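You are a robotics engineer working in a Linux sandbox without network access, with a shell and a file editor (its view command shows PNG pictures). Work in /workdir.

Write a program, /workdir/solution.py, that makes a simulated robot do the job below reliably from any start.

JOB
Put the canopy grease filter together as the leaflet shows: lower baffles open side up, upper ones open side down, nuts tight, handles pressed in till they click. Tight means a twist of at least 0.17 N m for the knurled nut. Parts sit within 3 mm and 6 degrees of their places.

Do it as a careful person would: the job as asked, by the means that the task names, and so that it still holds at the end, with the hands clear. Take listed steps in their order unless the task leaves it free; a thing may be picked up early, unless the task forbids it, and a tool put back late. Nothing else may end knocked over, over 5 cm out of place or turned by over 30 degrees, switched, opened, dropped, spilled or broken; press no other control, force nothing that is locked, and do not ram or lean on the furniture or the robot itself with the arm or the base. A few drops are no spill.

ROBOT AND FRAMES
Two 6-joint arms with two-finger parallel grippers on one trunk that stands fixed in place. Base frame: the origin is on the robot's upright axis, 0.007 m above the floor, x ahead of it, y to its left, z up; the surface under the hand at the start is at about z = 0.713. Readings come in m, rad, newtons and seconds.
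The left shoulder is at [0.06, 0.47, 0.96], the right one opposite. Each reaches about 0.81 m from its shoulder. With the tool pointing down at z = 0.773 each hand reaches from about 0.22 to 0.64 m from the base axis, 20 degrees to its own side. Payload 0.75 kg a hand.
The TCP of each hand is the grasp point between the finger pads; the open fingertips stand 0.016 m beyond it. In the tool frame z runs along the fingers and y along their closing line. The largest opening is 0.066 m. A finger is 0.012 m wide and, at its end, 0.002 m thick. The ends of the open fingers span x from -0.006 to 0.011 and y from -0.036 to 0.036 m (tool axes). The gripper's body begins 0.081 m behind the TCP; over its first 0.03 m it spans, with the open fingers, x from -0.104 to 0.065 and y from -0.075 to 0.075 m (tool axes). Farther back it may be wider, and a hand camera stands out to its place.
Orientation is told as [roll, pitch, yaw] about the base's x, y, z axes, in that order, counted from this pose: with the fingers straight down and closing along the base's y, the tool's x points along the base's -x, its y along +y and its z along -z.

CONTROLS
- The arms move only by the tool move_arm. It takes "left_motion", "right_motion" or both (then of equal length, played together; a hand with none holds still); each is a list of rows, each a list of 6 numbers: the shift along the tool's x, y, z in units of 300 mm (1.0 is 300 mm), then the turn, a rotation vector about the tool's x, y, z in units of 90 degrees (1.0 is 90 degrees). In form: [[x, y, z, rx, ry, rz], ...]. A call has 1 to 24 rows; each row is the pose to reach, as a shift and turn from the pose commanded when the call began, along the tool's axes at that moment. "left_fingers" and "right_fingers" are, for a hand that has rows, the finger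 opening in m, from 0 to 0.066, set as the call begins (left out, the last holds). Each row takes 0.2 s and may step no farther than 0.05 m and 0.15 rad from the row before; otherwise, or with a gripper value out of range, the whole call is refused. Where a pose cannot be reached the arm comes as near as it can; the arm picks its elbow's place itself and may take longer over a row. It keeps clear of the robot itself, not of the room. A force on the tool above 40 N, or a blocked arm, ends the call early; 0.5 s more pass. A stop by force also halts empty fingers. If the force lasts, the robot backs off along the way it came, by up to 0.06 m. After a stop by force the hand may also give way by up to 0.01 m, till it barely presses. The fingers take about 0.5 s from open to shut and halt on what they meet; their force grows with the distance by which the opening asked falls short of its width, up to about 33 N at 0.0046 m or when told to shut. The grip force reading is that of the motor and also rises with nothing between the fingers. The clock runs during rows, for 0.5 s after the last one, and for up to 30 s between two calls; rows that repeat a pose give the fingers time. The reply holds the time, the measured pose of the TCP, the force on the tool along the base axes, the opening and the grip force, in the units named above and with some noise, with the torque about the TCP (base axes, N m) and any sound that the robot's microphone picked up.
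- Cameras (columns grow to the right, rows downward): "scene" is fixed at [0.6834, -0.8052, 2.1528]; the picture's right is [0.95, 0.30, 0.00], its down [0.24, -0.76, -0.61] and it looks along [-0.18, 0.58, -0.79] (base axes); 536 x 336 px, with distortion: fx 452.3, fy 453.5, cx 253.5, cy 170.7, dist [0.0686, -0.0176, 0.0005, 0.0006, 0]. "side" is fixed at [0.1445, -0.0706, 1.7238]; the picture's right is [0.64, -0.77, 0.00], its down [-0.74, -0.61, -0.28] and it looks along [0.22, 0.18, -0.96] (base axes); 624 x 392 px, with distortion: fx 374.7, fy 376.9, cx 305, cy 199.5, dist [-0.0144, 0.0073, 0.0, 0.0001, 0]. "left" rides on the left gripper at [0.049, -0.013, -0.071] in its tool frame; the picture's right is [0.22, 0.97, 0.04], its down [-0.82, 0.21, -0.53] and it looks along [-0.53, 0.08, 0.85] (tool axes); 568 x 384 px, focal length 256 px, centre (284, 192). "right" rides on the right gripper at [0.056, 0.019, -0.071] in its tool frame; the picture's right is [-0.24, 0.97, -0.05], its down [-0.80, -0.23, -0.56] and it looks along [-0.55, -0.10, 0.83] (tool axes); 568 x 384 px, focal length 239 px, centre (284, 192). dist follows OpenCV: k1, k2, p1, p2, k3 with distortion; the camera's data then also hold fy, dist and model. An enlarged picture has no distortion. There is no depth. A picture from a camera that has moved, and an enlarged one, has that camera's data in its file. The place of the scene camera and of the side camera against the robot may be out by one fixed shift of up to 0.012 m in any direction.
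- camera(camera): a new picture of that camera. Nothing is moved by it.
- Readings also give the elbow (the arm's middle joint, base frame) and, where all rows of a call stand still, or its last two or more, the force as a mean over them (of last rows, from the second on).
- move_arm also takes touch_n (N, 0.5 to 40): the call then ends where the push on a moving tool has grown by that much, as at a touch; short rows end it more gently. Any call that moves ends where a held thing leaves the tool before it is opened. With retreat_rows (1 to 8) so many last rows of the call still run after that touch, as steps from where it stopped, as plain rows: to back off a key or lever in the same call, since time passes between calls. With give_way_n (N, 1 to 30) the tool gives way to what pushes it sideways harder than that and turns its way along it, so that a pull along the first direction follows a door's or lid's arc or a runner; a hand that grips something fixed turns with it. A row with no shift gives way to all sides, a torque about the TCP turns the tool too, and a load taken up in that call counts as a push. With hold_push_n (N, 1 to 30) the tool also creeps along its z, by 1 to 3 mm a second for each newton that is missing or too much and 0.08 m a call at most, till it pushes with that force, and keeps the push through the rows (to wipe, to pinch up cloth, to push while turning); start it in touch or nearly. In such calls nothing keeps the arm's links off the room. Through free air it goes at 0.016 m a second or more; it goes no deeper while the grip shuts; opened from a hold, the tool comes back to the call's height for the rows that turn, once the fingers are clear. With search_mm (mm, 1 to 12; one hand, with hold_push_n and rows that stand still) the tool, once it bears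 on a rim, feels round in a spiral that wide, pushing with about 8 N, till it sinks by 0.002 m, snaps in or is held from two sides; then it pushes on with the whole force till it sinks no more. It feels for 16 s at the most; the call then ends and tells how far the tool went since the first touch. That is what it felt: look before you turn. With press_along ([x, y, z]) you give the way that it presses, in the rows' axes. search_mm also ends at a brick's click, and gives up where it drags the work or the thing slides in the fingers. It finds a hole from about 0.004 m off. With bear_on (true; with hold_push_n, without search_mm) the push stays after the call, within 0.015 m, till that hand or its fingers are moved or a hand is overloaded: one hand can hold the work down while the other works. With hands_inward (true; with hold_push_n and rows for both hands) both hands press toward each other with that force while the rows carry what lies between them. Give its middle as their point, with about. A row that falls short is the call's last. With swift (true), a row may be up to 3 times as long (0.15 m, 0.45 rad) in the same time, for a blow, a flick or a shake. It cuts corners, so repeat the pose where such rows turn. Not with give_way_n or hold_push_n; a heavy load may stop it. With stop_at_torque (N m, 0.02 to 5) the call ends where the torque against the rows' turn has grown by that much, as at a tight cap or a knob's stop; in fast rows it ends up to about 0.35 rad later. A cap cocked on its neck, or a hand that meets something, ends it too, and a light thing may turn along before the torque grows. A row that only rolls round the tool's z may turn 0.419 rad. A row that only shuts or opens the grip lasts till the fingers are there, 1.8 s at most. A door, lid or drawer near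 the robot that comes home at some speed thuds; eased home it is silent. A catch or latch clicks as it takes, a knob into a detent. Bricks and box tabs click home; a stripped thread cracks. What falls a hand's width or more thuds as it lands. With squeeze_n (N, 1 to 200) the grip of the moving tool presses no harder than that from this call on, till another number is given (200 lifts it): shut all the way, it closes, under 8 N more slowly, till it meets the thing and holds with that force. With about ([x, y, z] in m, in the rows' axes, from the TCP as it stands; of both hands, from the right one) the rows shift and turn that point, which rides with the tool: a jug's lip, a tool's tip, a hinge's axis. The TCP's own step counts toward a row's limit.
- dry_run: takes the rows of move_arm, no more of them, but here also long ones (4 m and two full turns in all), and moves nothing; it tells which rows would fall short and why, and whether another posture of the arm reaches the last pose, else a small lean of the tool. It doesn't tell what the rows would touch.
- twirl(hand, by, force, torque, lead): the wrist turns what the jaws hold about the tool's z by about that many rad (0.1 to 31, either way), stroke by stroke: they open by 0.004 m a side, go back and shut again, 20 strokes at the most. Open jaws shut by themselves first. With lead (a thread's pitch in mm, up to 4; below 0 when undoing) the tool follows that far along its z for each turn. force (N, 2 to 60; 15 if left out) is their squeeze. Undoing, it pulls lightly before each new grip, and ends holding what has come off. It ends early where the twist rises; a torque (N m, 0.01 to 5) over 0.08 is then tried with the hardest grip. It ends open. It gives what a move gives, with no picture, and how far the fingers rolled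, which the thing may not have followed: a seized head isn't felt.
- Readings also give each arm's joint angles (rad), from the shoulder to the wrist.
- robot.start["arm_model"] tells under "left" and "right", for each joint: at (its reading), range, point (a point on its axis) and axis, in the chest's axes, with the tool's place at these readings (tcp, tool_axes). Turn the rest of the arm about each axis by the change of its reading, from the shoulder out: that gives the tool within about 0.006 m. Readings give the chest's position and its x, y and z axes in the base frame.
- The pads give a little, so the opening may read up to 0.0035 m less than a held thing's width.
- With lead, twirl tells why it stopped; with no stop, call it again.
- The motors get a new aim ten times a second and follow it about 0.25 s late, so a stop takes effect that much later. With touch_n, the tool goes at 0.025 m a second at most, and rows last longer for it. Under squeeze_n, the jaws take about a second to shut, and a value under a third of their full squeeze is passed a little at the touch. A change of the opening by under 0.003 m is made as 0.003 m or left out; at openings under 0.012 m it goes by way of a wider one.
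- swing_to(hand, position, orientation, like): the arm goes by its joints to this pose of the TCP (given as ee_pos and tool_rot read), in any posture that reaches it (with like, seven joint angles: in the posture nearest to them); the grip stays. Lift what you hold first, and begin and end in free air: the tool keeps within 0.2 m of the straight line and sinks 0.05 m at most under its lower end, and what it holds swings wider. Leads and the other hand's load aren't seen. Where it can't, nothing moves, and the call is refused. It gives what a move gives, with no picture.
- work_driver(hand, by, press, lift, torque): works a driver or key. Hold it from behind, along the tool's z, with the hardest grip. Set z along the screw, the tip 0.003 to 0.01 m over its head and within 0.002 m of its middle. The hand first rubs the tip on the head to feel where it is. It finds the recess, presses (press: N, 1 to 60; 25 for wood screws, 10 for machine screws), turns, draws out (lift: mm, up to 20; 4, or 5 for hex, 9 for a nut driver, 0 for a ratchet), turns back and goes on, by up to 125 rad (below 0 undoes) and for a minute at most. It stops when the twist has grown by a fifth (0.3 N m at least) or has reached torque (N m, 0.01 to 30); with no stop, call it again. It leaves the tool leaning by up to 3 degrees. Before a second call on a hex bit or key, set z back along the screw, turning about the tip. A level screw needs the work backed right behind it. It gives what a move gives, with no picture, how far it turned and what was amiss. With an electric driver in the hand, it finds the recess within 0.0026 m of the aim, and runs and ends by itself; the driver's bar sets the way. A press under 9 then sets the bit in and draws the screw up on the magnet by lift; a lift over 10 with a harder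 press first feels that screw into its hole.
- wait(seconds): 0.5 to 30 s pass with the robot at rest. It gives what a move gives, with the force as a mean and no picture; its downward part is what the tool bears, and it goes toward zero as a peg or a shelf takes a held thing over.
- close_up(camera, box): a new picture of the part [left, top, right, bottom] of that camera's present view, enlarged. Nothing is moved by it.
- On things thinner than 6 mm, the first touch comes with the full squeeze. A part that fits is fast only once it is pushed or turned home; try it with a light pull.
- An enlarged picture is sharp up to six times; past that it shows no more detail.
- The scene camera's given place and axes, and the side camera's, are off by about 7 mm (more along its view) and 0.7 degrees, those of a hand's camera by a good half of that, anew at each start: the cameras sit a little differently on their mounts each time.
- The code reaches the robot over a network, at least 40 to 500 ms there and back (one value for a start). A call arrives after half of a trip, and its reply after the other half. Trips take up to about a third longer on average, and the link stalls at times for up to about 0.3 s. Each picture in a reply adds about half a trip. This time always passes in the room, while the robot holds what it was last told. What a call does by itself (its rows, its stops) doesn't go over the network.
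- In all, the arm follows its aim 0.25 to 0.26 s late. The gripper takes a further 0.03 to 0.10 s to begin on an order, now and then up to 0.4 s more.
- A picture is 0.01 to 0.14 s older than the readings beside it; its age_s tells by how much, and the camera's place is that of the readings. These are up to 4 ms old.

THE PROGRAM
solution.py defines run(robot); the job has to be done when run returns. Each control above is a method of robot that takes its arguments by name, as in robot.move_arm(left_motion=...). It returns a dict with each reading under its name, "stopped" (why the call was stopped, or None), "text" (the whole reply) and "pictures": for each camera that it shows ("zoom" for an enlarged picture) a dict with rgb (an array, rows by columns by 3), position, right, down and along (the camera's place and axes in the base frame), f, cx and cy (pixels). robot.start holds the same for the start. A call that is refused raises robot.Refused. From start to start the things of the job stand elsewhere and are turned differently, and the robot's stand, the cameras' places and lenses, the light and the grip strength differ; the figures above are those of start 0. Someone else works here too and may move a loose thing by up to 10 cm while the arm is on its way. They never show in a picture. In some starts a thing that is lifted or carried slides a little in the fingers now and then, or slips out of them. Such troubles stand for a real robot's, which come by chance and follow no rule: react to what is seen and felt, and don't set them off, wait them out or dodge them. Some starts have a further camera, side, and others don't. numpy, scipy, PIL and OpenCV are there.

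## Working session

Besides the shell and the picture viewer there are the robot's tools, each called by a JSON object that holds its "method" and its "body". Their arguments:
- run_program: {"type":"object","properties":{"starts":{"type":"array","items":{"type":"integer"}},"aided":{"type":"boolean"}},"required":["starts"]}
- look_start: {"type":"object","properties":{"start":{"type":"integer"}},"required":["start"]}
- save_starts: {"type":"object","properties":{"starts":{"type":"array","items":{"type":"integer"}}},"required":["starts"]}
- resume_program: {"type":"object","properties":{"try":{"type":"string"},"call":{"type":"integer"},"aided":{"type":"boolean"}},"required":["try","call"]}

Start 0 reads:
t: 0.0
left_ee_pos: [0.3836, 0.3992, 0.9811]
left_tool_rot: [0.002, 0.013, 0.0]
left_ft_force: [0.3, 0.1, -1.0]
left_wrist_torque: [-0.01, 0.0, 0.0]
left_grip_width: 0.066
left_grip_force: 0.1
left_joint angles: [0.215, -0.047, 0.0, 1.895, 0.002, 1.309, 0.215]
left_elbow: [0.1039, 0.4599, 1.263]
right_ee_pos: [0.2889, 0.0125, 0.9241]
right_tool_rot: [-0.018, 0.007, 0.002]
right_ft_force: [0.0, -0.1, 0.1]
right_wrist_torque: [0.01, 0.02, -0.02]
right_grip_width: 0.066
right_grip_force: 0.0
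right_joint angles: [1.127, 0.702, 0.0, 0.96, 0.0, 1.499, 1.126]
right_elbow: [0.1622, -0.254, 1.151]
chest position: [-0.0, -0.0, 0.96]
chest axes: [[1.0, 0.0, 0.0], [0.0, 1.0, 0.0], [0.0, 0.0, 1.0]]
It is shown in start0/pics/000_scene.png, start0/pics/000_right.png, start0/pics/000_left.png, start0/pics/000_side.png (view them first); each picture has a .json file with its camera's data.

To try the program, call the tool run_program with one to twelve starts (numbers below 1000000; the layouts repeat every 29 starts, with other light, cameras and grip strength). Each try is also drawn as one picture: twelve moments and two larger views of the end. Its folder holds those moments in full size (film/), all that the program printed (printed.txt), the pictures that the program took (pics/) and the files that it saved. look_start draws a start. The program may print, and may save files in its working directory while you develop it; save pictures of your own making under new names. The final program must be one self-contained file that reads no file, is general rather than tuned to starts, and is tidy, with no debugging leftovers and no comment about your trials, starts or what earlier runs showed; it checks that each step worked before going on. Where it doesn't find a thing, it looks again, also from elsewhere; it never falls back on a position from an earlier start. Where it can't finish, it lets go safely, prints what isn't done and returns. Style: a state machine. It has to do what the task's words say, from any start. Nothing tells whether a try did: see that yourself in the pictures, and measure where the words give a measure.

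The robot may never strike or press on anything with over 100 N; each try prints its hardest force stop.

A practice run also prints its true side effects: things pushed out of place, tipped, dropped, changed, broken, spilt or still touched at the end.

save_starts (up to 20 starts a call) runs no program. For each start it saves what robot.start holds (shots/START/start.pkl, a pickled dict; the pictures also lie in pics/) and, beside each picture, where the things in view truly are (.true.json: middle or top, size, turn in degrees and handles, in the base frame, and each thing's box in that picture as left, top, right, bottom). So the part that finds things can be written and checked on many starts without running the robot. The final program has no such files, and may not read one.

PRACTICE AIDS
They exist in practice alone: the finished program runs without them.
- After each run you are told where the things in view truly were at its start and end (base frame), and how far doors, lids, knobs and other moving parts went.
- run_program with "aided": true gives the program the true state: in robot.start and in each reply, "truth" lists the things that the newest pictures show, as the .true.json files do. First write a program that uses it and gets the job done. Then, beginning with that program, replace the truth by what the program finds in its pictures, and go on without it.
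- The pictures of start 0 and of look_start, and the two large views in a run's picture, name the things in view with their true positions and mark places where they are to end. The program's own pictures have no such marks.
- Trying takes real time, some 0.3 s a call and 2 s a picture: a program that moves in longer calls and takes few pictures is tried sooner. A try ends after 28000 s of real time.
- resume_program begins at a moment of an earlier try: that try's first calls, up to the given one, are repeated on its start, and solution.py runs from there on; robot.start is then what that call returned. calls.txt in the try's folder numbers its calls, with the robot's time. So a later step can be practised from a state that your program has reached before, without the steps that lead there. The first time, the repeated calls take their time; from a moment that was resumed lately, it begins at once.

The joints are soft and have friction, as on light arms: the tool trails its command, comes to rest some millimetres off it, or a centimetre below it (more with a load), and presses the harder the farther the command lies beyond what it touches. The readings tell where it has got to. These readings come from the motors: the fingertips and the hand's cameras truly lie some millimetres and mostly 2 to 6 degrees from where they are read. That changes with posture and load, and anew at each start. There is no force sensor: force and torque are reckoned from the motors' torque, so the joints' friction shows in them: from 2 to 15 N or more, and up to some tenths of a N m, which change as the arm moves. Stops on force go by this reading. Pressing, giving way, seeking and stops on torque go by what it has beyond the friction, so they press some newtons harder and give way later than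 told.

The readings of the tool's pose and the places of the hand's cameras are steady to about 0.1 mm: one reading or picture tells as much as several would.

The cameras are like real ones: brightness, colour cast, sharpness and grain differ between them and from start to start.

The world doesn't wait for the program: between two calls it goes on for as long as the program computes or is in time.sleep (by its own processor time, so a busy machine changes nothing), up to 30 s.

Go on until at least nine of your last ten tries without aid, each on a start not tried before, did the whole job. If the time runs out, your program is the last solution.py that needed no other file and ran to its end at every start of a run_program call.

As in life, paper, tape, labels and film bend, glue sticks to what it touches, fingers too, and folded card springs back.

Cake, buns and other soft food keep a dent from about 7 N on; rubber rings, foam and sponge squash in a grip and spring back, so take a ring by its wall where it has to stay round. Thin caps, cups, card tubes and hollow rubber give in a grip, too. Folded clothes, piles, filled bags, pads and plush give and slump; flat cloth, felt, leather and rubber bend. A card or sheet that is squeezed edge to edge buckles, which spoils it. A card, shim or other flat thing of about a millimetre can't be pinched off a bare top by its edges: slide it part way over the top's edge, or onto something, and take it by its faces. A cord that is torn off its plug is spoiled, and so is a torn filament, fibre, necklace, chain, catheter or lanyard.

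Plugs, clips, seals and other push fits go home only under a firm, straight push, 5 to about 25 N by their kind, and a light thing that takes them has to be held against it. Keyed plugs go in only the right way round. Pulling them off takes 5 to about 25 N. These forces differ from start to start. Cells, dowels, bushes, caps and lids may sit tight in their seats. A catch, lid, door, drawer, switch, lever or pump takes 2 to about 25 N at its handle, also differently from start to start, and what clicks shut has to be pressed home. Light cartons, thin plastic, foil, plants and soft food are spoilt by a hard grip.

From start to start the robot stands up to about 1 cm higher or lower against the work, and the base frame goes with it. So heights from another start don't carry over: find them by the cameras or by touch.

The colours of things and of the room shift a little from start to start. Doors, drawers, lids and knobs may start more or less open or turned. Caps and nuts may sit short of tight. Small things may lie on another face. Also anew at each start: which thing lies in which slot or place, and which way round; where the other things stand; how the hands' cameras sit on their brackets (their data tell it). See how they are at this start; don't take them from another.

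```bash
cd /workdir; ls -laR . | head -50; cat start0/pics/*.json; nproc; python3 --version
```

```text
.:
total 16
drwxr-xr-x  4 agent agent 4096 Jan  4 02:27 .
drwxr-xr-x 22 root  root  4096 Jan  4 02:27 ..
drwxr-xr-x  2 agent agent 4096 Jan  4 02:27 pics
drwxr-xr-x  3 agent agent 4096 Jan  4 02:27 start0

./pics:
total 8
drwxr-xr-x 2 agent agent 4096 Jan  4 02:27 .
drwxr-xr-x 4 agent agent 4096 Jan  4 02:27 ..

./start0:
total 12
drwxr-xr-x 3 agent agent 4096 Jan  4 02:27 .
drwxr-xr-x 4 agent agent 4096 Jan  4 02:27 ..
drwxr-xr-x 2 agent agent 4096 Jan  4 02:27 pics

./start0/pics:
total 1268
drwxr-xr-x 2 agent agent   4096 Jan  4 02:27 .
drwxr-xr-x 3 agent agent   4096 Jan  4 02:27 ..
-rw-r--r-- 1 agent agent    199 Jan  1  1970 000_left.json
-rw-r--r-- 1 agent agent 340769 Jan  1  1970 000_left.png
-rw-r--r-- 1 agent agent    197 Jan  1  1970 000_right.json
-rw-r--r-- 1 agent agent 349590 Jan  1  1970 000_right.png
-rw-r--r-- 1 agent agent    274 Jan  1  1970 000_scene.json
-rw-r--r-- 1 agent agent 248011 Jan  1  1970 000_scene.png
-rw-r--r-- 1 agent agent    272 Jan  1  1970 000_side.json
-rw-r--r-- 1 agent agent 324980 Jan  1  1970 000_side.png
{"position": [0.3355, 0.3862, 1.0524], "right": [-0.2218, 0.9743, -0.0375], "down": [0.8287, 0.2086, 0.5194], "along": [0.5139, 0.0842, -0.8537], "f": 255.7, "cx": 284.0, "cy": 192.0, "age_s": 0.046}{"position": [0.2336, 0.0326, 0.994], "right": [0.2432, 0.9695, 0.0322], "down": [0.8022, -0.2197, 0.5553], "along": [0.5454, -0.1092, -0.8311], "f": 239.2, "cx": 284.0, "cy": 192.0, "age_s": 0.05}{"position": [0.6834, -0.8052, 2.1528], "right": [0.9538, 0.3005, 0.0], "down": [0.2383, -0.7564, -0.6091], "along": [-0.183, 0.581, -0.7931], "f": 452.3, "cx": 253.5, "cy": 170.7, "fy": 453.5, "dist": [0.0686, -0.0176, 0.0005, 0.0006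, 0], "model": "radial", "age_s": 0.049}{"position": [0.1445, -0.0706, 1.7238], "right": [0.6383, -0.7697, 0.0], "down": [-0.738, -0.612, -0.2842], "along": [0.2188, 0.1814, -0.9588], "f": 374.7, "cx": 305.0, "cy": 199.5, "fy": 376.9, "dist": [-0.0144, 0.0073, 0.0, 0.0001, 0], "model": "radial", "age_s": 0.043}2
Python 3.13.15
```

View /workdir/start0/pics/000_scene.png

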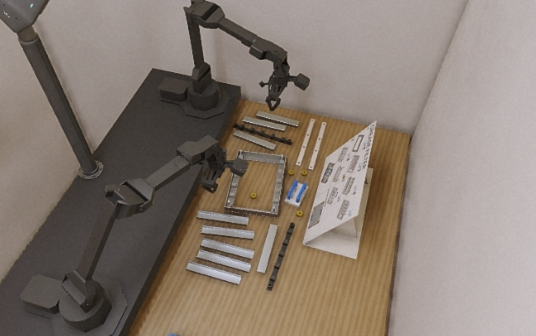

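View /workdir/start0/pics/000_side.png

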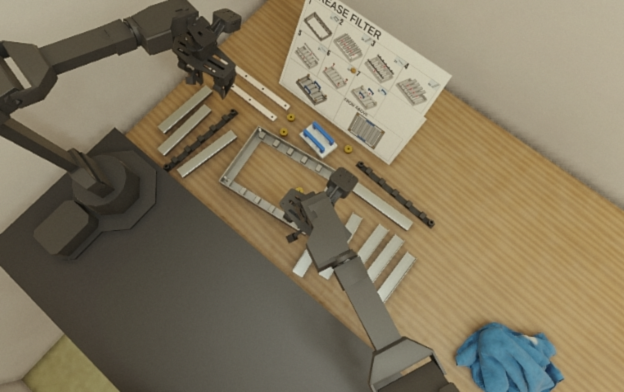

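View /workdir/start0/pics/000_left.png

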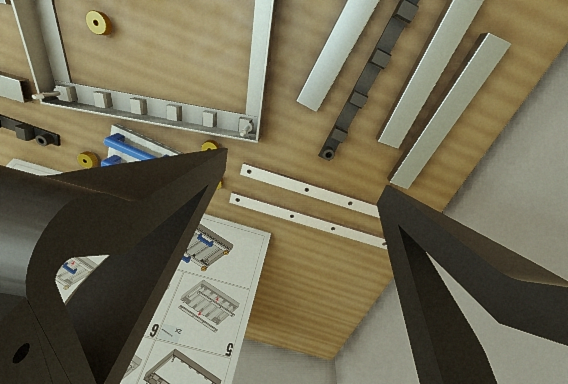

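View /workdir/start0/pics/000_right.png

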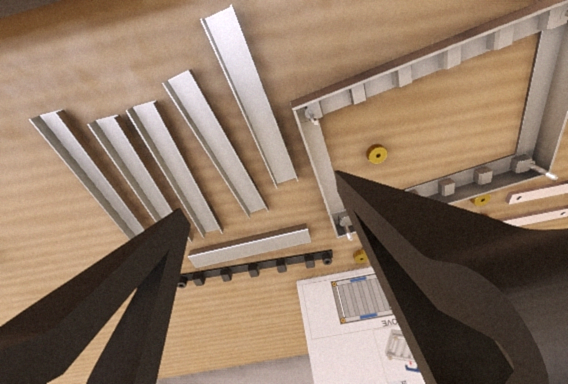

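{"method": "look_start", "body": {"start": 0}}

```text
t: 0.0
left_ee_pos: [0.3836, 0.3992, 0.9811]
left_tool_rot: [0.002, 0.013, 0.0]
left_ft_force: [0.3, 0.1, -1.0]
left_wrist_torque: [-0.01, 0.0, 0.0]
left_grip_width: 0.066
left_grip_force: 0.1
left_joint angles: [0.215, -0.047, 0.0, 1.895, 0.002, 1.309, 0.215]
left_elbow: [0.1039, 0.4599, 1.263]
right_ee_pos: [0.2889, 0.0125, 0.9241]
right_tool_rot: [-0.018, 0.007, 0.002]
right_ft_force: [0.0, -0.1, 0.1]
right_wrist_torque: [0.01, 0.02, -0.02]
right_grip_width: 0.066
right_grip_force: 0.0
right_joint angles: [1.127, 0.702, 0.0, 0.96, 0.0, 1.499, 1.126]
right_elbow: [0.1622, -0.254, 1.151]
chest position: [-0.0, -0.0, 0.96]
chest axes: [[1.0, 0.0, 0.0], [0.0, 1.0, 0.0], [0.0, 0.0, 1.0]]
pictures: runs/001_start0/pics/000_scene.png, runs/001_start0/pics/000_right.png, runs/001_start0/pics/000_left.png, runs/001_start0/pics/000_side.png
```

{"method": "save_starts", "body": {"starts": [0,1,2,3,4,5,6,7,8,9,10,11,12,13,14,15,16,17,18,19]}}

```text
shots/0: start.pkl, 
shots/1: start.pkl, 
shots/2: start.pkl, 
shots/3: start.pkl, 
shots/4: start.pkl, 
shots/5: start.pkl, 
shots/6: start.pkl, 
shots/7: start.pkl, 
shots/8: start.pkl, 
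shots/9: start.pkl, 
shots/10: start.pkl, 
shots/11: start.pkl, 
shots/12: start.pkl, 
shots/13: start.pkl, 
shots/14: start.pkl, 
shots/15: start.pkl, 
shots/16: start.pkl, 
shots/17: start.pkl, 
shots/18: start.pkl, 
shots/19: start.pkl, 
```

```bash
cd /workdir; ls -R shots/0 shots/1 runs pics | head -60; cat shots/0/pics/*scene.true.json; echo; python3 -c "
import pickle
d=pickle.load(open('shots/0/start.pkl','rb'))
for k,v in d.items():
    if k!='pictures': print(k,':',v)
for k,v in d['pictures'].items():
    print(k,{a:(b if a!='rgb' else b.shape) for a,b in v.items()})
"
```

```text
pics:

runs:
001_start0

runs/001_start0:
pics

runs/001_start0/pics:
000_left.json
000_left.png
000_right.json
000_right.png
000_scene.json
000_scene.png
000_side.json
000_side.png

shots/0:
pics
start.pkl

shots/0/pics:
000_left.json
000_left.png
000_right.json
000_right.png
000_scene.json
000_scene.png
000_side.json
000_side.png

shots/1:
pics
start.pkl

shots/1/pics:
000_left.json
000_left.png
000_right.json
000_right.png
000_scene.json
000_scene.png
000_side.json
000_side.png

stopped : None
text : t: 0.0
left_ee_pos: [0.3836, 0.3992, 0.9811]
left_tool_rot: [0.002, 0.013, 0.0]
left_ft_force: [0.3, 0.1, -1.0]
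left_wrist_torque: [-0.01, 0.0, 0.0]
left_grip_width: 0.066
left_grip_force: 0.1
left_joint angles: [0.215, -0.047, 0.0, 1.895, 0.002, 1.309, 0.215]
left_elbow: [0.1039, 0.4599, 1.263]
right_ee_pos: [0.2889, 0.0125, 0.9241]
right_tool_rot: [-0.018, 0.007, 0.002]
right_ft_force: [0.0, -0.1, 0.1]
right_wrist_torque: [0.01, 0.02, -0.02]
right_grip_width: 0.066
right_grip_force: 0.0
right_joint angles: [1.127, 0.702, 0.0, 0.96, 0.0, 1.499, 1.126]
right_elbow: [0.1622, -0.254, 1.151]
chest position: [-0.0, -0.0, 0.96]
chest axes: [[1.0, 0.0, 0.0], [0.0, 1.0, 0.0], [0.0, 0.0, 1.0]]
t : 0.0
left_ee_pos : [0.3836, 0.3992, 0.9811]
left_tool_rot : [0.002, 0.013, 0.0]
left_ft_force : [0.3, 0.1, -1.0]
left_wrist_torque : [-0.01, 0.0, 0.0]
left_grip_width : 0.066
left_grip_force : 0.1
left_joint angles : [0.215, -0.047, 0.0, 1.895, 0.002, 1.309, 0.215]
left_elbow : [0.1039, 0.4599, 1.263]
right_ee_pos : [0.2889, 0.0125, 0.9241]
right_tool_rot : [-0.018, 0.007, 0.002]
right_ft_force : [0.0, -0.1, 0.1]
right_wrist_torque : [0.01, 0.02, -0.02]
right_grip_width : 0.066
right_grip_force : 0.0
right_joint angles : [1.127, 0.702, 0.0, 0.96, 0.0, 1.499, 1.126]
right_elbow : [0.1622, -0.254, 1.151]
chest position : [-0.0, -0.0, 0.96]
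chest axes : [[1.0, 0.0, 0.0], [0.0, 1.0, 0.0], [0.0, 0.0, 1.0]]
arm_model : {'left': {'at': [0.21502, -0.04782, 0.0, 1.89455, 0.00122, 1.30847, 0.21468], 'range': [[-3.05433, 3.05433], [-1.81514, 1.22173], [0.0, 0.0], [0.03491, 3.10669], [-3.05433, 3.05433], [-1.8326, 2.19911], [-3.05433, 3.05433]], 'point': [[0.06, 0.47, -0.048], [0.06, 0.47, 0.0], [0.06, 0.47, 0.0], [0.1041, 0.4604, 0.3025], [0.2921, 0.4193, 0.248], [0.3861, 0.3988, 0.2208], [0.3847, 0.3989, 0.116]], 'axis': [[0.0, 0.0, -1.0], [0.2134, 0.977, 0.0], [0.0, 0.0, 0.0], [0.2134, 0.977, 0.0], [-0.94, 0.2054, 0.2725], [0.2131, 0.977, -0.0011], [0.0136, -0.0018, 0.9999]], 'slides': [False, False, False, False, False, False, False], 'tcp': [0.3835, 0.3991, 0.021], 'tool_axes': [[-0.9999, -0.0006, 0.0128], [-0.0006, 1.0, 0.0018], [-0.0128, 0.0018, -0.9999]]}, 'right': {'at': [1.12801, 0.70127, 0.0, 0.95958, 0.00035, 1.49976, 1.12591], 'range': [[-3.05433, 3.05433], [-1.81514, 1.22173], [0.0, 0.0], [0.03491, 3.10669], [-3.05433, 3.05433], [-1.8326, 2.19911], [-3.05433, 3.05433]], 'point': [[0.06, -0.47, -0.0481], [0.06, -0.47, 0.0], [0.06, -0.47, 0.0], [0.1624, -0.254, 0.1908], [0.2478, -0.074, 0.1728], [0.2905, 0.016, 0.1638], [0.2896, 0.0142, 0.0591]], 'axis': [[0.0, 0.0, 1.0], [-0.9035, 0.4285, 0.0], [0.0, 0.0, 0.0], [-0.9035, 0.4285, 0.0], [0.4268, 0.8999, -0.09], [-0.9035, 0.4285, 0.0003], [-0.0084, -0.017, -0.9998]], 'slides': [False, False, False, False, False, False, False], 'tcp': [0.2889, 0.0126, -0.0359], 'tool_axes': [[-1.0, -0.0012, 0.0076], [-0.0013, 0.9999, -0.017], [-0.0076, -0.017, -0.9998]]}}
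scene {'position': array([ 0.6834, -0.8052,  2.1528]), 'right': array([0.9538, 0.3005, 0.    ]), 'down': array([ 0.2383, -0.7564, -0.6091]), 'along': array([-0.183 ,  0.581 , -0.7931]), 'f': 452.3, 'cx': 253.5, 'cy': 170.7, 'fy': 453.5, 'dist': array([ 0.0686, -0.0176,  0.0005,  0.0006,  0.    ]), 'model': 'radial', 'age_s': 0.049, 'rgb': (336, 536, 3)}
right {'position': array([0.2336, 0.0326, 0.994 ]), 'right': array([0.2432, 0.9695, 0.0322]), 'down': array([ 0.8022, -0.2197,  0.5553]), 'along': array([ 0.5454, -0.1092, -0.8311]), 'f': 239.2, 'cx': 284.0, 'cy': 192.0, 'age_s': 0.05, 'rgb': (384, 568, 3)}
left {'position': array([0.3355, 0.3862, 1.0524]), 'right': array([-0.2218,  0.9743, -0.0375]), 'down': array([0.8287, 0.2086, 0.5194]), 'along': array([ 0.5139,  0.0842, -0.8537]), 'f': 255.7, 'cx': 284.0, 'cy': 192.0, 'age_s': 0.046, 'rgb': (384, 568, 3)}
side {'position': array([ 0.1445, -0.0706,  1.7238]), 'right': array([ 0.6383, -0.7697,  0.    ]), 'down': array([-0.738 , -0.612 , -0.2842]), 'along': array([ 0.2188,  0.1814, -0.9588]), 'f': 374.7, 'cx': 305.0, 'cy': 199.5, 'fy': 376.9, 'dist': array([-0.0144,  0.0073,  0.    ,  0.0001,  0.    ]), 'model': 'radial', 'age_s': 0.043, 'rgb': (392, 624, 3)}cat: 'shots/0/pics/*scene.true.json': No such file or directory
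```

View /workdir/runs/001_start0/pics/000_side.png

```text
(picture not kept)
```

```bash
cd /workdir; find shots -name "*true*" | head; for i in $(seq 0 19); do echo -n "$i: "; ls shots/$i/pics | grep png | tr '\n' ' '; echo; done
cat > solution.py <<'EOF'
import numpy as np, pickle
def run(robot):
    print(robot.start.keys())
    print(robot.start.get('truth'))
    print([a for a in dir(robot) if not a.startswith('_')])
    for box in ([275,0,455,170],[295,0,385,60],[350,20,440,80],[370,60,460,120],[280,40,370,100],[280,65,370,125],[330,70,420,130],[330,100,420,160],[210,110,350,220],[270,105,360,165],[150,80,250,185],[345,150,445,235]):
        r=robot.close_up(camera='side',box=box)
        print(r['text'], r.get('truth'))
        print({k:(v if k!='rgb' else v.shape) for k,v in r['pictures']['zoom'].items()})
EOF
```

```text
0: 000_left.png 000_right.png 000_scene.png 000_side.png 
1: 000_left.png 000_right.png 000_scene.png 000_side.png 
2: 000_left.png 000_right.png 000_scene.png 000_side.png 
3: 000_left.png 000_right.png 000_scene.png 000_side.png 
4: 000_left.png 000_right.png 000_scene.png 000_side.png 
5: 000_left.png 000_right.png 000_scene.png 000_side.png 
6: 000_left.png 000_right.png 000_scene.png 000_side.png 
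7: 000_left.png 000_right.png 000_scene.png 000_side.png 
8: 000_left.png 000_right.png 000_scene.png 000_side.png 
9: 000_left.png 000_right.png 000_scene.png 000_side.png 
10: 000_left.png 000_right.png 000_scene.png 000_side.png 
11: 000_left.png 000_right.png 000_scene.png 000_side.png 
12: 000_left.png 000_right.png 000_scene.png 000_side.png 
13: 000_left.png 000_right.png 000_scene.png 000_side.png 
14: 000_left.png 000_right.png 000_scene.png 000_side.png 
15: 000_left.png 000_right.png 000_scene.png 000_side.png 
16: 000_left.png 000_right.png 000_scene.png 000_side.png 
17: 000_left.png 000_right.png 000_scene.png 000_side.png 
18: 000_left.png 000_right.png 000_scene.png 000_side.png 
19: 000_left.png 000_right.png 000_scene.png 000_side.png 
```

{"method": "run_program", "body": {"starts": [0], "aided": true}}

```text
start 0: the program ran to its end; ended at 2 s after 12 calls; force stops 0; side effects: none; picture: runs/003_start0/film.png
truly, at the start (base frame, m): 
truly, at the end (base frame, m): 
, 'rgb': (388, 624, 3)}
6.48 times; it has an f, cx and cy of its own []
{'position': array([ 0.1445, -0.0706,  1.7238]), 'right': array([ 0.6383, -0.7697,  0.    ]), 'down': array([-0.738 , -0.612 , -0.2842]), 'along': array([ 0.2188,  0.1814, -0.9588]), 'f': 2427.2, 'cx': 182.1, 'cy': 1030.0, 'age_s': 0.049, 'rgb': (388, 624, 3)}
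6.49 times; it has an f, cx and cy of its own []
{'position': array([ 0.1445, -0.0706,  1.7238]), 'right': array([ 0.6383, -0.7697,  0.    ]), 'down': array([-0.738 , -0.612 , -0.2842]), 'along': array([ 0.2188,  0.1814, -0.9588]), 'f': 2430.5, 'cx': 181.9, 'cy': 868.9, 'age_s': 0.026, 'rgb': (388, 624, 3)}
6.48 times; it has an f, cx and cy of its own []
{'position': array([ 0.1445, -0.0706,  1.7238]), 'right': array([ 0.6383, -0.7697,  0.    ]), 'down': array([-0.738 , -0.612 , -0.2842]), 'along': array([ 0.2188,  0.1814, -0.9588]), 'f': 2427.2, 'cx': -142.7, 'cy': 836.3, 'age_s': 0.046, 'rgb': (388, 624, 3)}
6.49 times; it has an f, cx and cy of its own []
{'position': array([ 0.1445, -0.0706,  1.7238]), 'right': array([ 0.6383, -0.7697,  0.    ]), 'down': array([-0.738 , -0.612 , -0.2842]), 'along': array([ 0.2188,  0.1814, -0.9588]), 'f': 2430.5, 'cx': -142.8, 'cy': 643.0, 'age_s': 0.032, 'rgb': (388, 624, 3)}
3.55 times; it has an f, cx and cy of its own []
{'position': array([ 0.1445, -0.0706,  1.7238]), 'right': array([ 0.6383, -0.7697,  0.    ]), 'down': array([-0.738 , -0.612 , -0.2842]), 'along': array([ 0.2188,  0.1814, -0.9588]), 'f': 1329.2, 'cx': 400.9, 'cy': 316.0, 'age_s': 0.052, 'rgb': (388, 624, 3)}
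6.50 times; it has an f, cx and cy of its own []
{'position': array([ 0.1445, -0.0706,  1.7238]), 'right': array([ 0.6383, -0.7697,  0.    ]), 'down': array([-0.738 , -0.612 , -0.2842]), 'along': array([ 0.2188,  0.1814, -0.9588]), 'f': 2437.2, 'cx': 247.0, 'cy': 611.6, 'age_s': 0.028, 'rgb': (388, 624, 3)}
3.71 times; it has an f, cx and cy of its own []
{'position': array([ 0.1445, -0.0706,  1.7238]), 'right': array([ 0.6383, -0.7697,  0.    ]), 'down': array([-0.738 , -0.612 , -0.2842]), 'along': array([ 0.2188,  0.1814, -0.9588]), 'f': 1389.7, 'cx': 702.5, 'cy': 442.0, 'age_s': 0.048, 'rgb': (388, 624, 3)}
4.59 times; it has an f, cx and cy of its own []
{'position': array([ 0.1445, -0.0706,  1.7238]), 'right': array([ 0.6383, -0.7697,  0.    ]), 'down': array([-0.738 , -0.612 , -0.2842]), 'along': array([ 0.2188,  0.1814, -0.9588]), 'f': 1718.5, 'cx': -101.6, 'cy': 225.9, 'age_s': 0.025, 'rgb': (388, 624, 3)}
```

```bash
cd /workdir; head -c 2500 runs/003_start0/printed.txt; ls -R runs/003_start0; cat runs/003_start0/calls.txt
```

```text
dict_keys(['stopped', 'text', 't', 'left_ee_pos', 'left_tool_rot', 'left_ft_force', 'left_wrist_torque', 'left_grip_width', 'left_grip_force', 'left_joint angles', 'left_elbow', 'right_ee_pos', 'right_tool_rot', 'right_ft_force', 'right_wrist_torque', 'right_grip_width', 'right_grip_force', 'right_joint angles', 'right_elbow', 'chest position', 'chest axes', 'truth', 'pictures', 'arm_model'])
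[]
['Refused', 'start']
2.28 times; it has an f, cx and cy of its own []
{'position': array([ 0.1445, -0.0706,  1.7238]), 'right': array([ 0.6383, -0.7697,  0.    ]), 'down': array([-0.738 , -0.612 , -0.2842]), 'along': array([ 0.2188,  0.1814, -0.9588]), 'f': 855.9, 'cx': 174.2, 'cy': 455.3, 'age_s': 0.047, 'rgb': (388, 624, 3)}
6.46 times; it has an f, cx and cy of its own []
{'position': array([ 0.1445, -0.0706,  1.7238]), 'right': array([ 0.6383, -0.7697,  0.    ]), 'down': array([-0.738 , -0.612 , -0.2842]), 'along': array([ 0.2188,  0.1814, -0.9588]), 'f': 2420.5, 'cx': 84.8, 'cy': 1286.1, 'age_s': 0.033, 'rgb': (388, 624, 3)}
6.45 times; it has an f, cx and cy of its own []
{'position': array([ 0.1445, -0.0706,  1.7238]), 'right': array([ 0.6383, -0.7697,  0.    ]), 'down': array([-0.738 , -0.612 , -0.2842]), 'along': array([ 0.2188,  0.1814, -0.9588]), 'f': 2417.3, 'cx': -270.7, 'cy': 1156.1, 'age_s': 0.053, 'rgb': (388, 624, 3)}
6.46 times; it has an f, cx and cy of its own []
{'position': array([ 0.1445, -0.0706,  1.7238]), 'right': array([ 0.6383, -0.7697,  0.    ]), 'down': array([-0.738 , -0.612 , -0.2842]), 'along': array([ 0.2188,  0.1814, -0.9588]), 'f': 2420.5, 'cx': -400.7, 'cy': 899.3, 'age_s': 0.029, 'rgb': (388, 624, 3)}
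6.48 times; it has an f, cx and cy of its own []
{'position': array([ 0.1445, -0.0706,  1.7238]), 'right': array([ 0.6383, -0.7697,  0.    ]), 'down': array([-0.738 , -0.612 , -0.2842]), 'along': array([ 0.2188,  0.1814, -0.9588]), 'f': 2427.2, 'cx': 182.1, 'cy': 1030.0, 'age_s': 0.049, 'rgb': (388, 624, 3)}
6.49 times; it has an f, cx and cy of its own []
{'position': array([ 0.1445, -0.0706,  1.7238]), 'right': array([ 0.6383, -0.7697,  0.    ]), 'down': array([-0.738 , -0.612 , -0.2842]), 'along': array([ 0.2188,  0.1814, -0.9588]), 'f': 2430.5, 'cx': 181.9, 'cy': 868.9, 'age_s': 0.026, 'rgb': (388, 624, 3)}
6.48 times; it has an f, cx and cy of its own []
{'position': array([ 0.1445, -0.0706,  1.7238]), 'right': array([ 0.6383, -0.7697,  0.    ]), 'down': array([-0.738 , -0.612 , -0.2842]), 'along': array([ 0.2188,  0.1814, -0runs/003_start0:
calls.txt
film
film.png
pics
printed.txt
solution.py

runs/003_start0/film:
00_0s.png
01_0s.png
02_0s.png
03_0s.png
04_0s.png
05_0s.png
06_2s.png
07_2s.png
08_2s.png
09_2s.png
10_2s.png
11_2s.png

runs/003_start0/pics:
000_left.json
000_left.png
000_right.json
000_right.png
000_scene.json
000_scene.png
000_side.json
000_side.png
001_zoom.json
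001_zoom.png
002_zoom.json
002_zoom.png
003_zoom.json
003_zoom.png
004_zoom.json
004_zoom.png
005_zoom.json
005_zoom.png
006_zoom.json
006_zoom.png
007_zoom.json
007_zoom.png
008_zoom.json
008_zoom.png
009_zoom.json
009_zoom.png
010_zoom.json
010_zoom.png
011_zoom.json
011_zoom.png
012_zoom.json
012_zoom.png
1 0.1 s close_up
2 0.2 s close_up
3 0.3 s close_up
4 0.4 s close_up
5 0.5 s close_up
6 0.7 s close_up
7 0.9 s close_up
8 1.0 s close_up
9 1.1 s close_up
10 1.2 s close_up
11 1.3 s close_up
12 1.4 s close_up
```

View /workdir/runs/003_start0/film.png

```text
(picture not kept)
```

```bash
cd /workdir; mkdir -p tmp; cat > mont.py <<'EOF'
import sys
from PIL import Image
def mont(files,out,cols=2,scale=1.0):
    ims=[Image.open(f).convert('RGB') for f in files]
    ims=[i.resize((int(i.width*scale),int(i.height*scale)),Image.LANCZOS) if scale!=1 else i for i in ims]
    w=max(i.width for i in ims);h=max(i.height for i in ims)
    rows=(len(ims)+cols-1)//cols
    m=Image.new('RGB',(w*cols,h*rows))
    for k,i in enumerate(ims): m.paste(i,((k%cols)*w,(k//cols)*h))
    m.save(out)
if __name__=='__main__':
    mont(sys.argv[4:],sys.argv[1],int(sys.argv[2]),float(sys.argv[3]))
EOF
P=runs/003_start0/pics; python3 mont.py tmp/a.png 2 1 $P/00[1-8]_zoom.png; python3 mont.py tmp/b.png 2 1.2 $P/009_zoom.png $P/01[0-2]_zoom.png
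```

```text
(no output)
```

View /workdir/tmp/a.png

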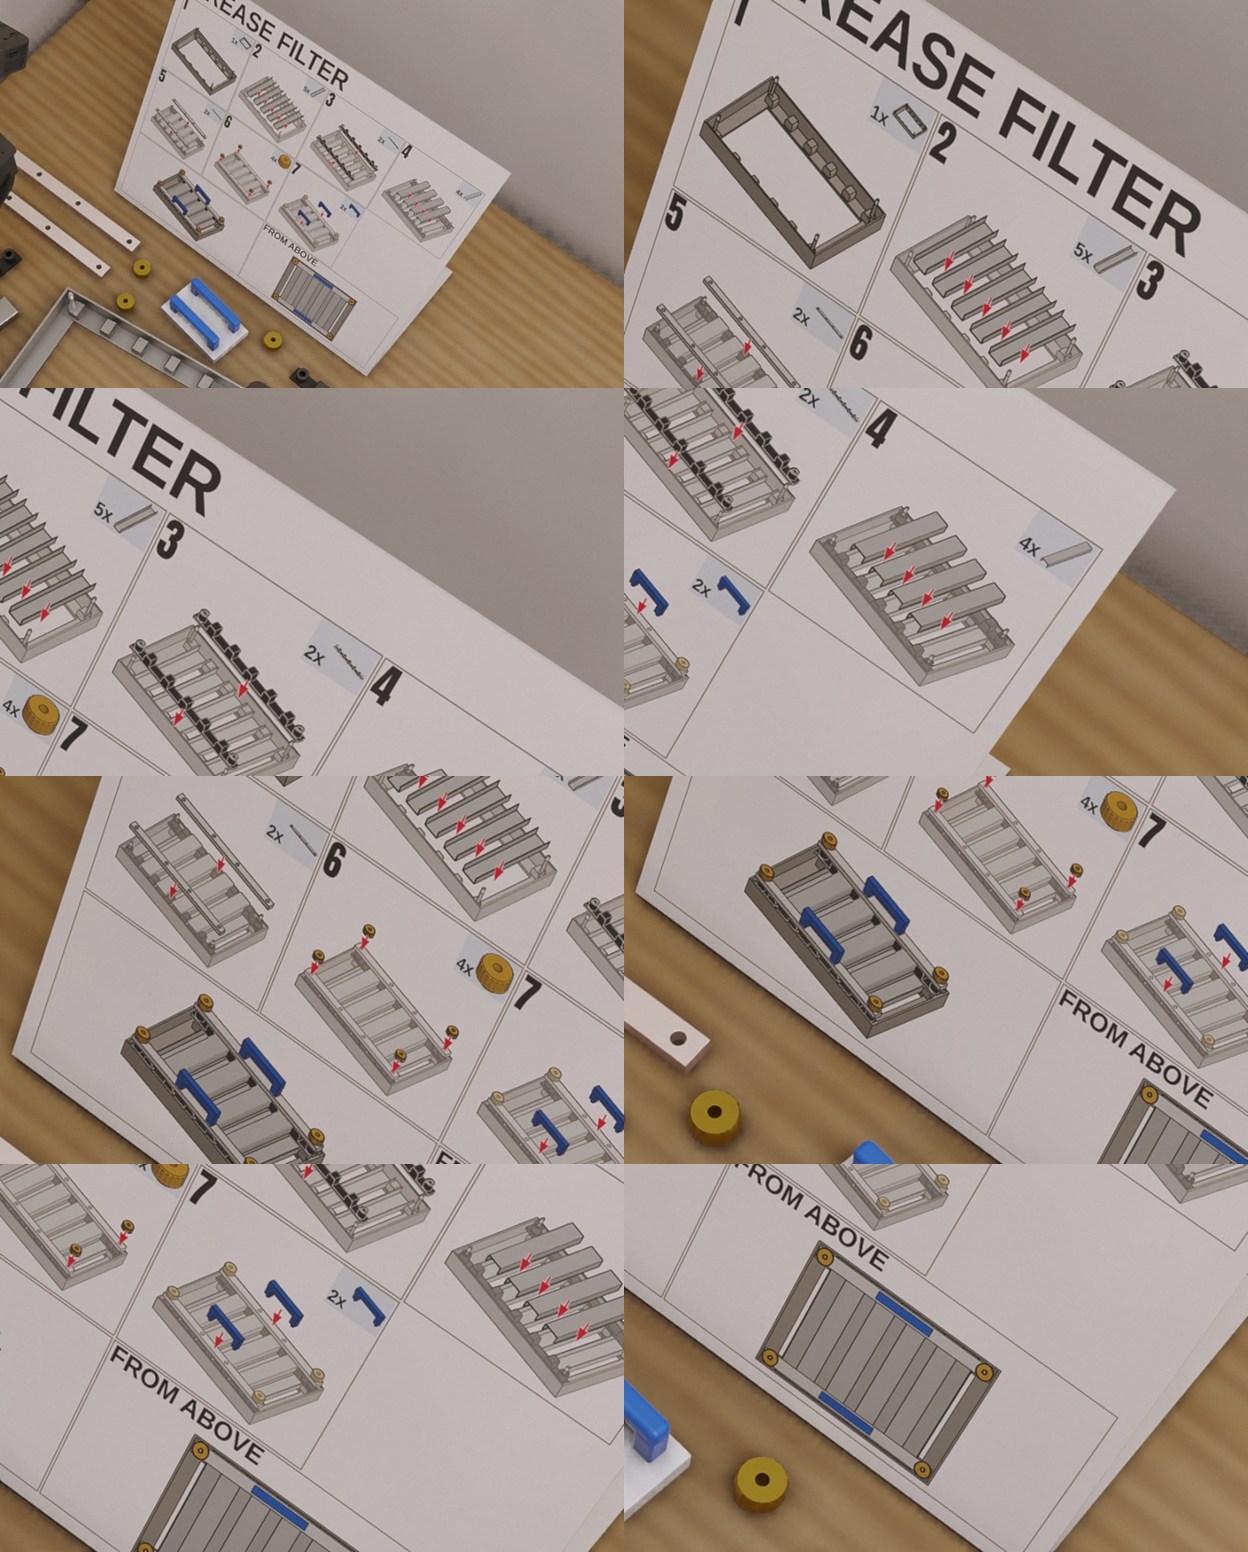

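View /workdir/tmp/b.png

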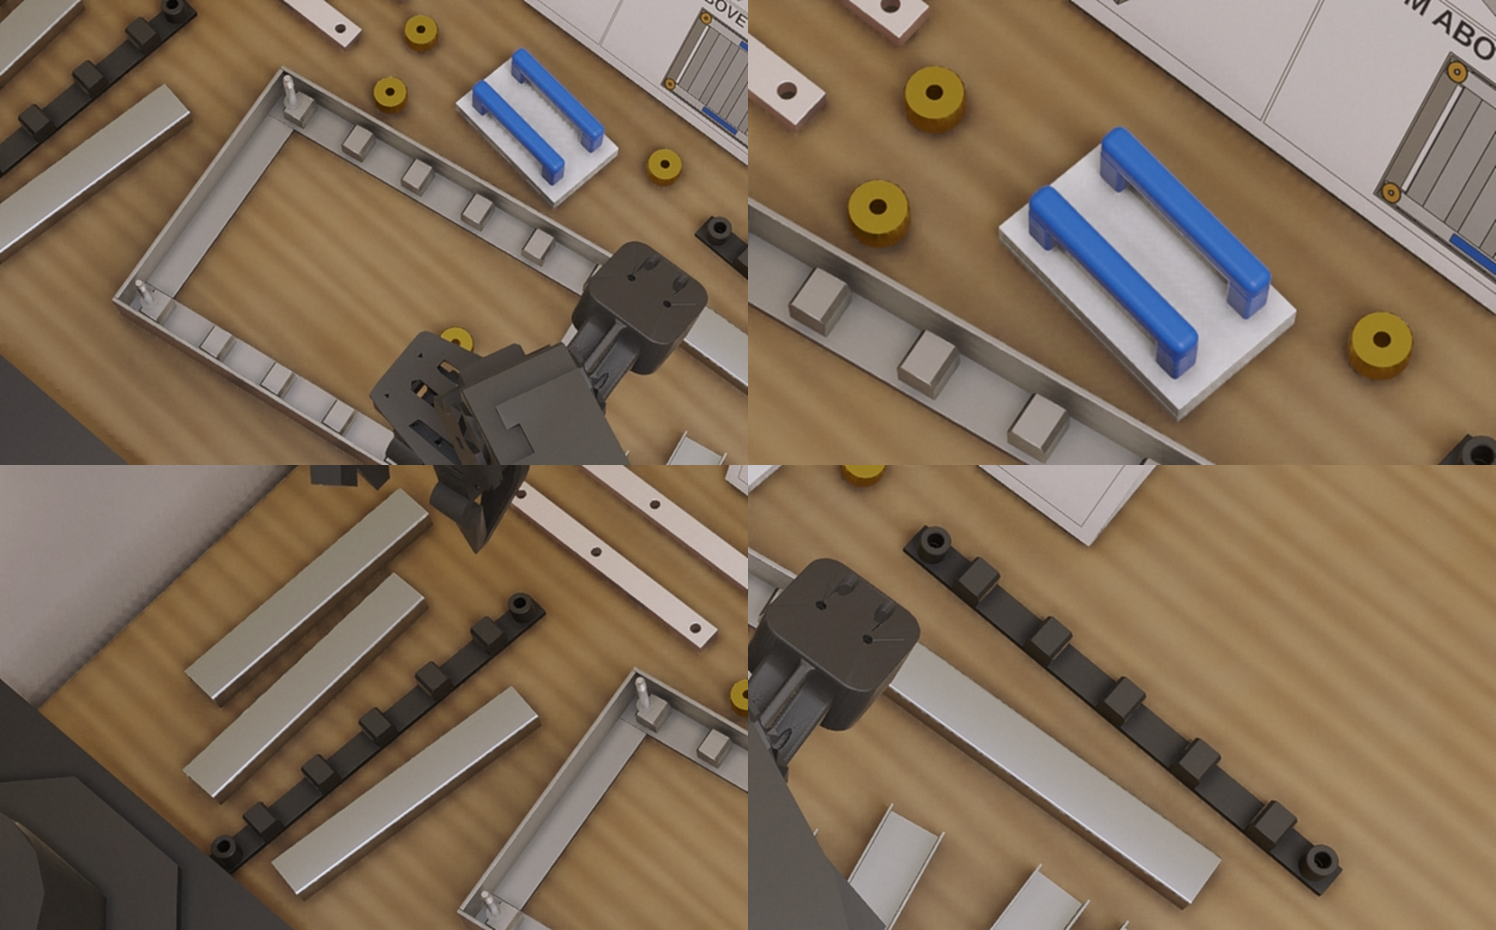

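```bash
cd /workdir; cat > lib0.py <<'EOF'
import numpy as np, cv2, json, pickle
from PIL import Image
def loadpic(p):
    d=json.load(open(p.replace('.png','.json')))
    d={k:(np.array(v) if isinstance(v,list) else v) for k,v in d.items()}
    d['rgb']=np.array(Image.open(p).convert('RGB'))
    return d
def proj(c,P):
    P=np.asarray(P,float)-c['position']
    x=P@c['right'];y=P@c['down'];z=P@c['along']
    x=x/z;y=y/z
    if 'dist' in c:
        k1,k2,p1,p2,k3=c['dist'];r2=x*x+y*y
        g=1+k1*r2+k2*r2*r2+k3*r2**3
        x,y=x*g+2*p1*x*y+p2*(r2+2*x*x),y*g+p1*(r2+2*y*y)+2*p2*x*y
    return np.stack([c['cx']+c['f']*x,c['cy']+c.get('fy',c['f'])*y],-1)
def ortho(c,z,x0=0.1,x1=0.7,y0=-0.4,y1=0.6,res=0.002):
    xs=np.arange(x1,x0,-res);ys=np.arange(y1,y0,-res)
    X,Y=np.meshgrid(xs,ys,indexing='ij')
    uv=proj(c,np.stack([X,Y,np.full_like(X,z)],-1)).astype(np.float32)
    return cv2.remap(c['rgb'],uv[...,0]-.5,uv[...,1]-.5,cv2.INTER_CUBIC)
EOF
python3 -c "
from lib0 import *
from mont import mont
fs=[]
for i in range(20):
    d=pickle.load(open(f'shots/{i}/start.pkl','rb'))
    c=d['pictures']['side']; s=d['pictures']['scene']
    print(i,c['position'],c['along'],c['f'],s['position'],s['along'],s['f'],d['left_ee_pos'],d['right_ee_pos'],d['pictures']['left']['f'],d['pictures']['right']['f'])
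    o=ortho(c,0.713,0.05,0.75,-0.6,0.65,0.0025)
    cv2.putText(o,str(i),(5,20),0,0.7,(255,0,0),2)
    Image.fromarray(o).save(f'tmp/o{i}.png');fs.append(f'tmp/o{i}.png')
mont(fs,'tmp/a.png',4)
"
```

```text
0 [ 0.1445 -0.0706  1.7238] [ 0.2188  0.1814 -0.9588] 374.7 [ 0.6834 -0.8052  2.1528] [-0.183   0.581  -0.7931] 452.3 [0.3836, 0.3992, 0.9811] [0.2889, 0.0125, 0.9241] 255.7 239.2
1 [0.0558 0.0266 2.097 ] [ 0.2286  0.1069 -0.9676] 519.4 [ 0.6199 -0.333   1.6387] [-0.2105  0.4653 -0.8598] 297.4 [0.4506, 0.3929, 1.0468] [0.2829, -0.0626, 0.9268] 270.5 243.3
2 [0.5235 0.2407 1.8374] [-0.1353 -0.0818 -0.9874] 313.1 [ 0.1496 -0.3424  1.6695] [ 0.2431  0.4054 -0.8812] 347.4 [0.3782, 0.2944, 1.0306] [0.2874, -0.0363, 0.9235] 251.2 224.5
3 [0.151  0.0928 1.8137] [ 0.1197  0.1118 -0.9865] 343.2 [ 0.7541 -0.2927  1.5848] [-0.4246  0.3925 -0.8159] 303.9 [0.3999, 0.3876, 0.9512] [0.3517, -0.0417, 0.9776] 243.1 254.2
4 [0.4952 0.2205 2.1648] [-0.0779 -0.082  -0.9936] 468.5 [-0.1643 -0.4066  1.3631] [ 0.6034  0.5308 -0.5951] 418.0 [0.3655, 0.2707, 1.0002] [0.3528, -0.0317, 0.9842] 261.8 241.9
5 [0.1268 0.2003 2.1727] [ 0.2555 -0.0155 -0.9667] 519.4 [ 0.0537 -0.606   1.8379] [ 0.2613  0.5346 -0.8037] 452.3 [0.357, 0.3089, 1.0479] [0.2884, -0.0204, 0.9424] 250.8 222.8
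6 [0.1822 0.0046 1.7648] [ 0.1783  0.1144 -0.9773] 379.7 [ 0.7518 -0.5572  1.427 ] [-0.3804  0.6266 -0.6802] 338.3 [0.3908, 0.2834, 1.0475] [0.3467, -0.0694, 0.9868] 251.1 242.1
7 [ 0.0511 -0.1033  2.1007] [ 0.1906  0.1695 -0.9669] 498.7 [ 0.3414 -0.6284  1.4043] [-0.0093  0.7674 -0.6411] 349.9 [0.3348, 0.2514, 1.0683] [0.2894, -0.0191, 1.0376] 264.9 225.6
8 [0.2337 0.0392 1.8066] [ 0.1362  0.1331 -0.9817] 357.7 [ 0.5796 -0.4163  1.6137] [-0.1978  0.5447 -0.815 ] 328.4 [0.416, 0.3329, 1.0142] [0.289, -0.0282, 1.0452] 256.1 240.9
9 [ 0.2209 -0.0478  1.7543] [ 0.1286  0.1998 -0.9714] 356.9 [-0.076  -1.0874  1.8192] [ 0.2958  0.7285 -0.6179] 443.4 [0.383, 0.425, 1.0105] [0.29, 0.007, 1.0407] 237.5 270.1
10 [0.2089 0.1147 1.8405] [ 0.1613  0.0759 -0.984 ] 419.9 [ 0.8424 -0.4898  1.4702] [-0.4425  0.5828 -0.6816] 340.8 [0.4097, 0.3921, 1.0197] [0.3489, -0.0587, 0.9734] 268.4 257.0
11 [ 0.0261 -0.1602  2.0535] [ 0.2204  0.2124 -0.952 ] 519.4 [ 0.7381 -0.7181  1.7368] [-0.3189  0.6135 -0.7224] 449.0 [0.3659, 0.2735, 1.0073] [0.3378, -0.1044, 1.0002] 253.5 256.7
12 [0.2169 0.1747 1.7703] [ 0.1906  0.034  -0.9811] 454.2 [ 0.8465 -0.1787  1.6055] [-0.4192  0.3185 -0.8502] 339.9 [0.3583, 0.4245, 1.0429] [0.3536, 0.0094, 0.969] 279.0 238.1
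13 [0.0374 0.398  2.0936] [ 0.2676 -0.1971 -0.9431] 519.4 [ 0.6941 -0.35    1.5703] [-0.3747  0.4785 -0.7942] 314.7 [0.3737, 0.43, 1.0161] [0.3522, -0.033, 0.9989] 235.8 231.5
14 [ 0.0502 -0.7389  1.6955] [ 0.2936  0.6258 -0.7226] 514.2 [ 0.7348 -0.602   1.329 ] [-0.394   0.714  -0.5788] 364.5 [0.347, 0.3328, 0.963] [0.2889, -0.0236, 1.058] 267.6 223.7
15 [0.0458 0.2524 2.1037] [ 0.2631 -0.0922 -0.9603] 535.1 [ 0.7872 -0.3794  1.5222] [-0.4203  0.4821 -0.7687] 340.2 [0.3527, 0.2881, 0.9949] [0.2843, -0.0579, 1.059] 222.5 274.5
16 [-0.0578 -0.0649  2.0897] [ 0.2885  0.1675 -0.9427] 529.8 [ 0.7661 -0.3255  1.592 ] [-0.4172  0.418  -0.807 ] 291.3 [0.4139, 0.4202, 0.9602] [0.3489, -0.0596, 0.9611] 246.4 268.8
17 [-0.1735 -0.701   2.2034] [ 0.3346  0.4935 -0.8028] 540.5 [ 0.7216 -0.2744  1.622 ] [-0.3961  0.4034 -0.8249] 309.0 [0.3475, 0.395, 1.0429] [0.2905, -0.0015, 1.0622] 270.9 251.5
18 [0.1508 0.0755 1.8234] [ 0.1488  0.0623 -0.9869] 415.3 [ 0.7452 -0.454   1.5199] [-0.4462  0.5171 -0.7304] 323.9 [0.4095, 0.3602, 1.0382] [0.3532, -0.017, 0.9559] 239.8 227.1
19 [-0.2896 -0.974   1.8916] [ 0.4265  0.6413 -0.6378] 519.4 [ 0.7804 -0.3303  1.5531] [-0.4188  0.4145 -0.8079] 340.8 [0.3519, 0.2873, 1.0193] [0.3504, -0.0489, 1.0016] 220.5 245.4
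```

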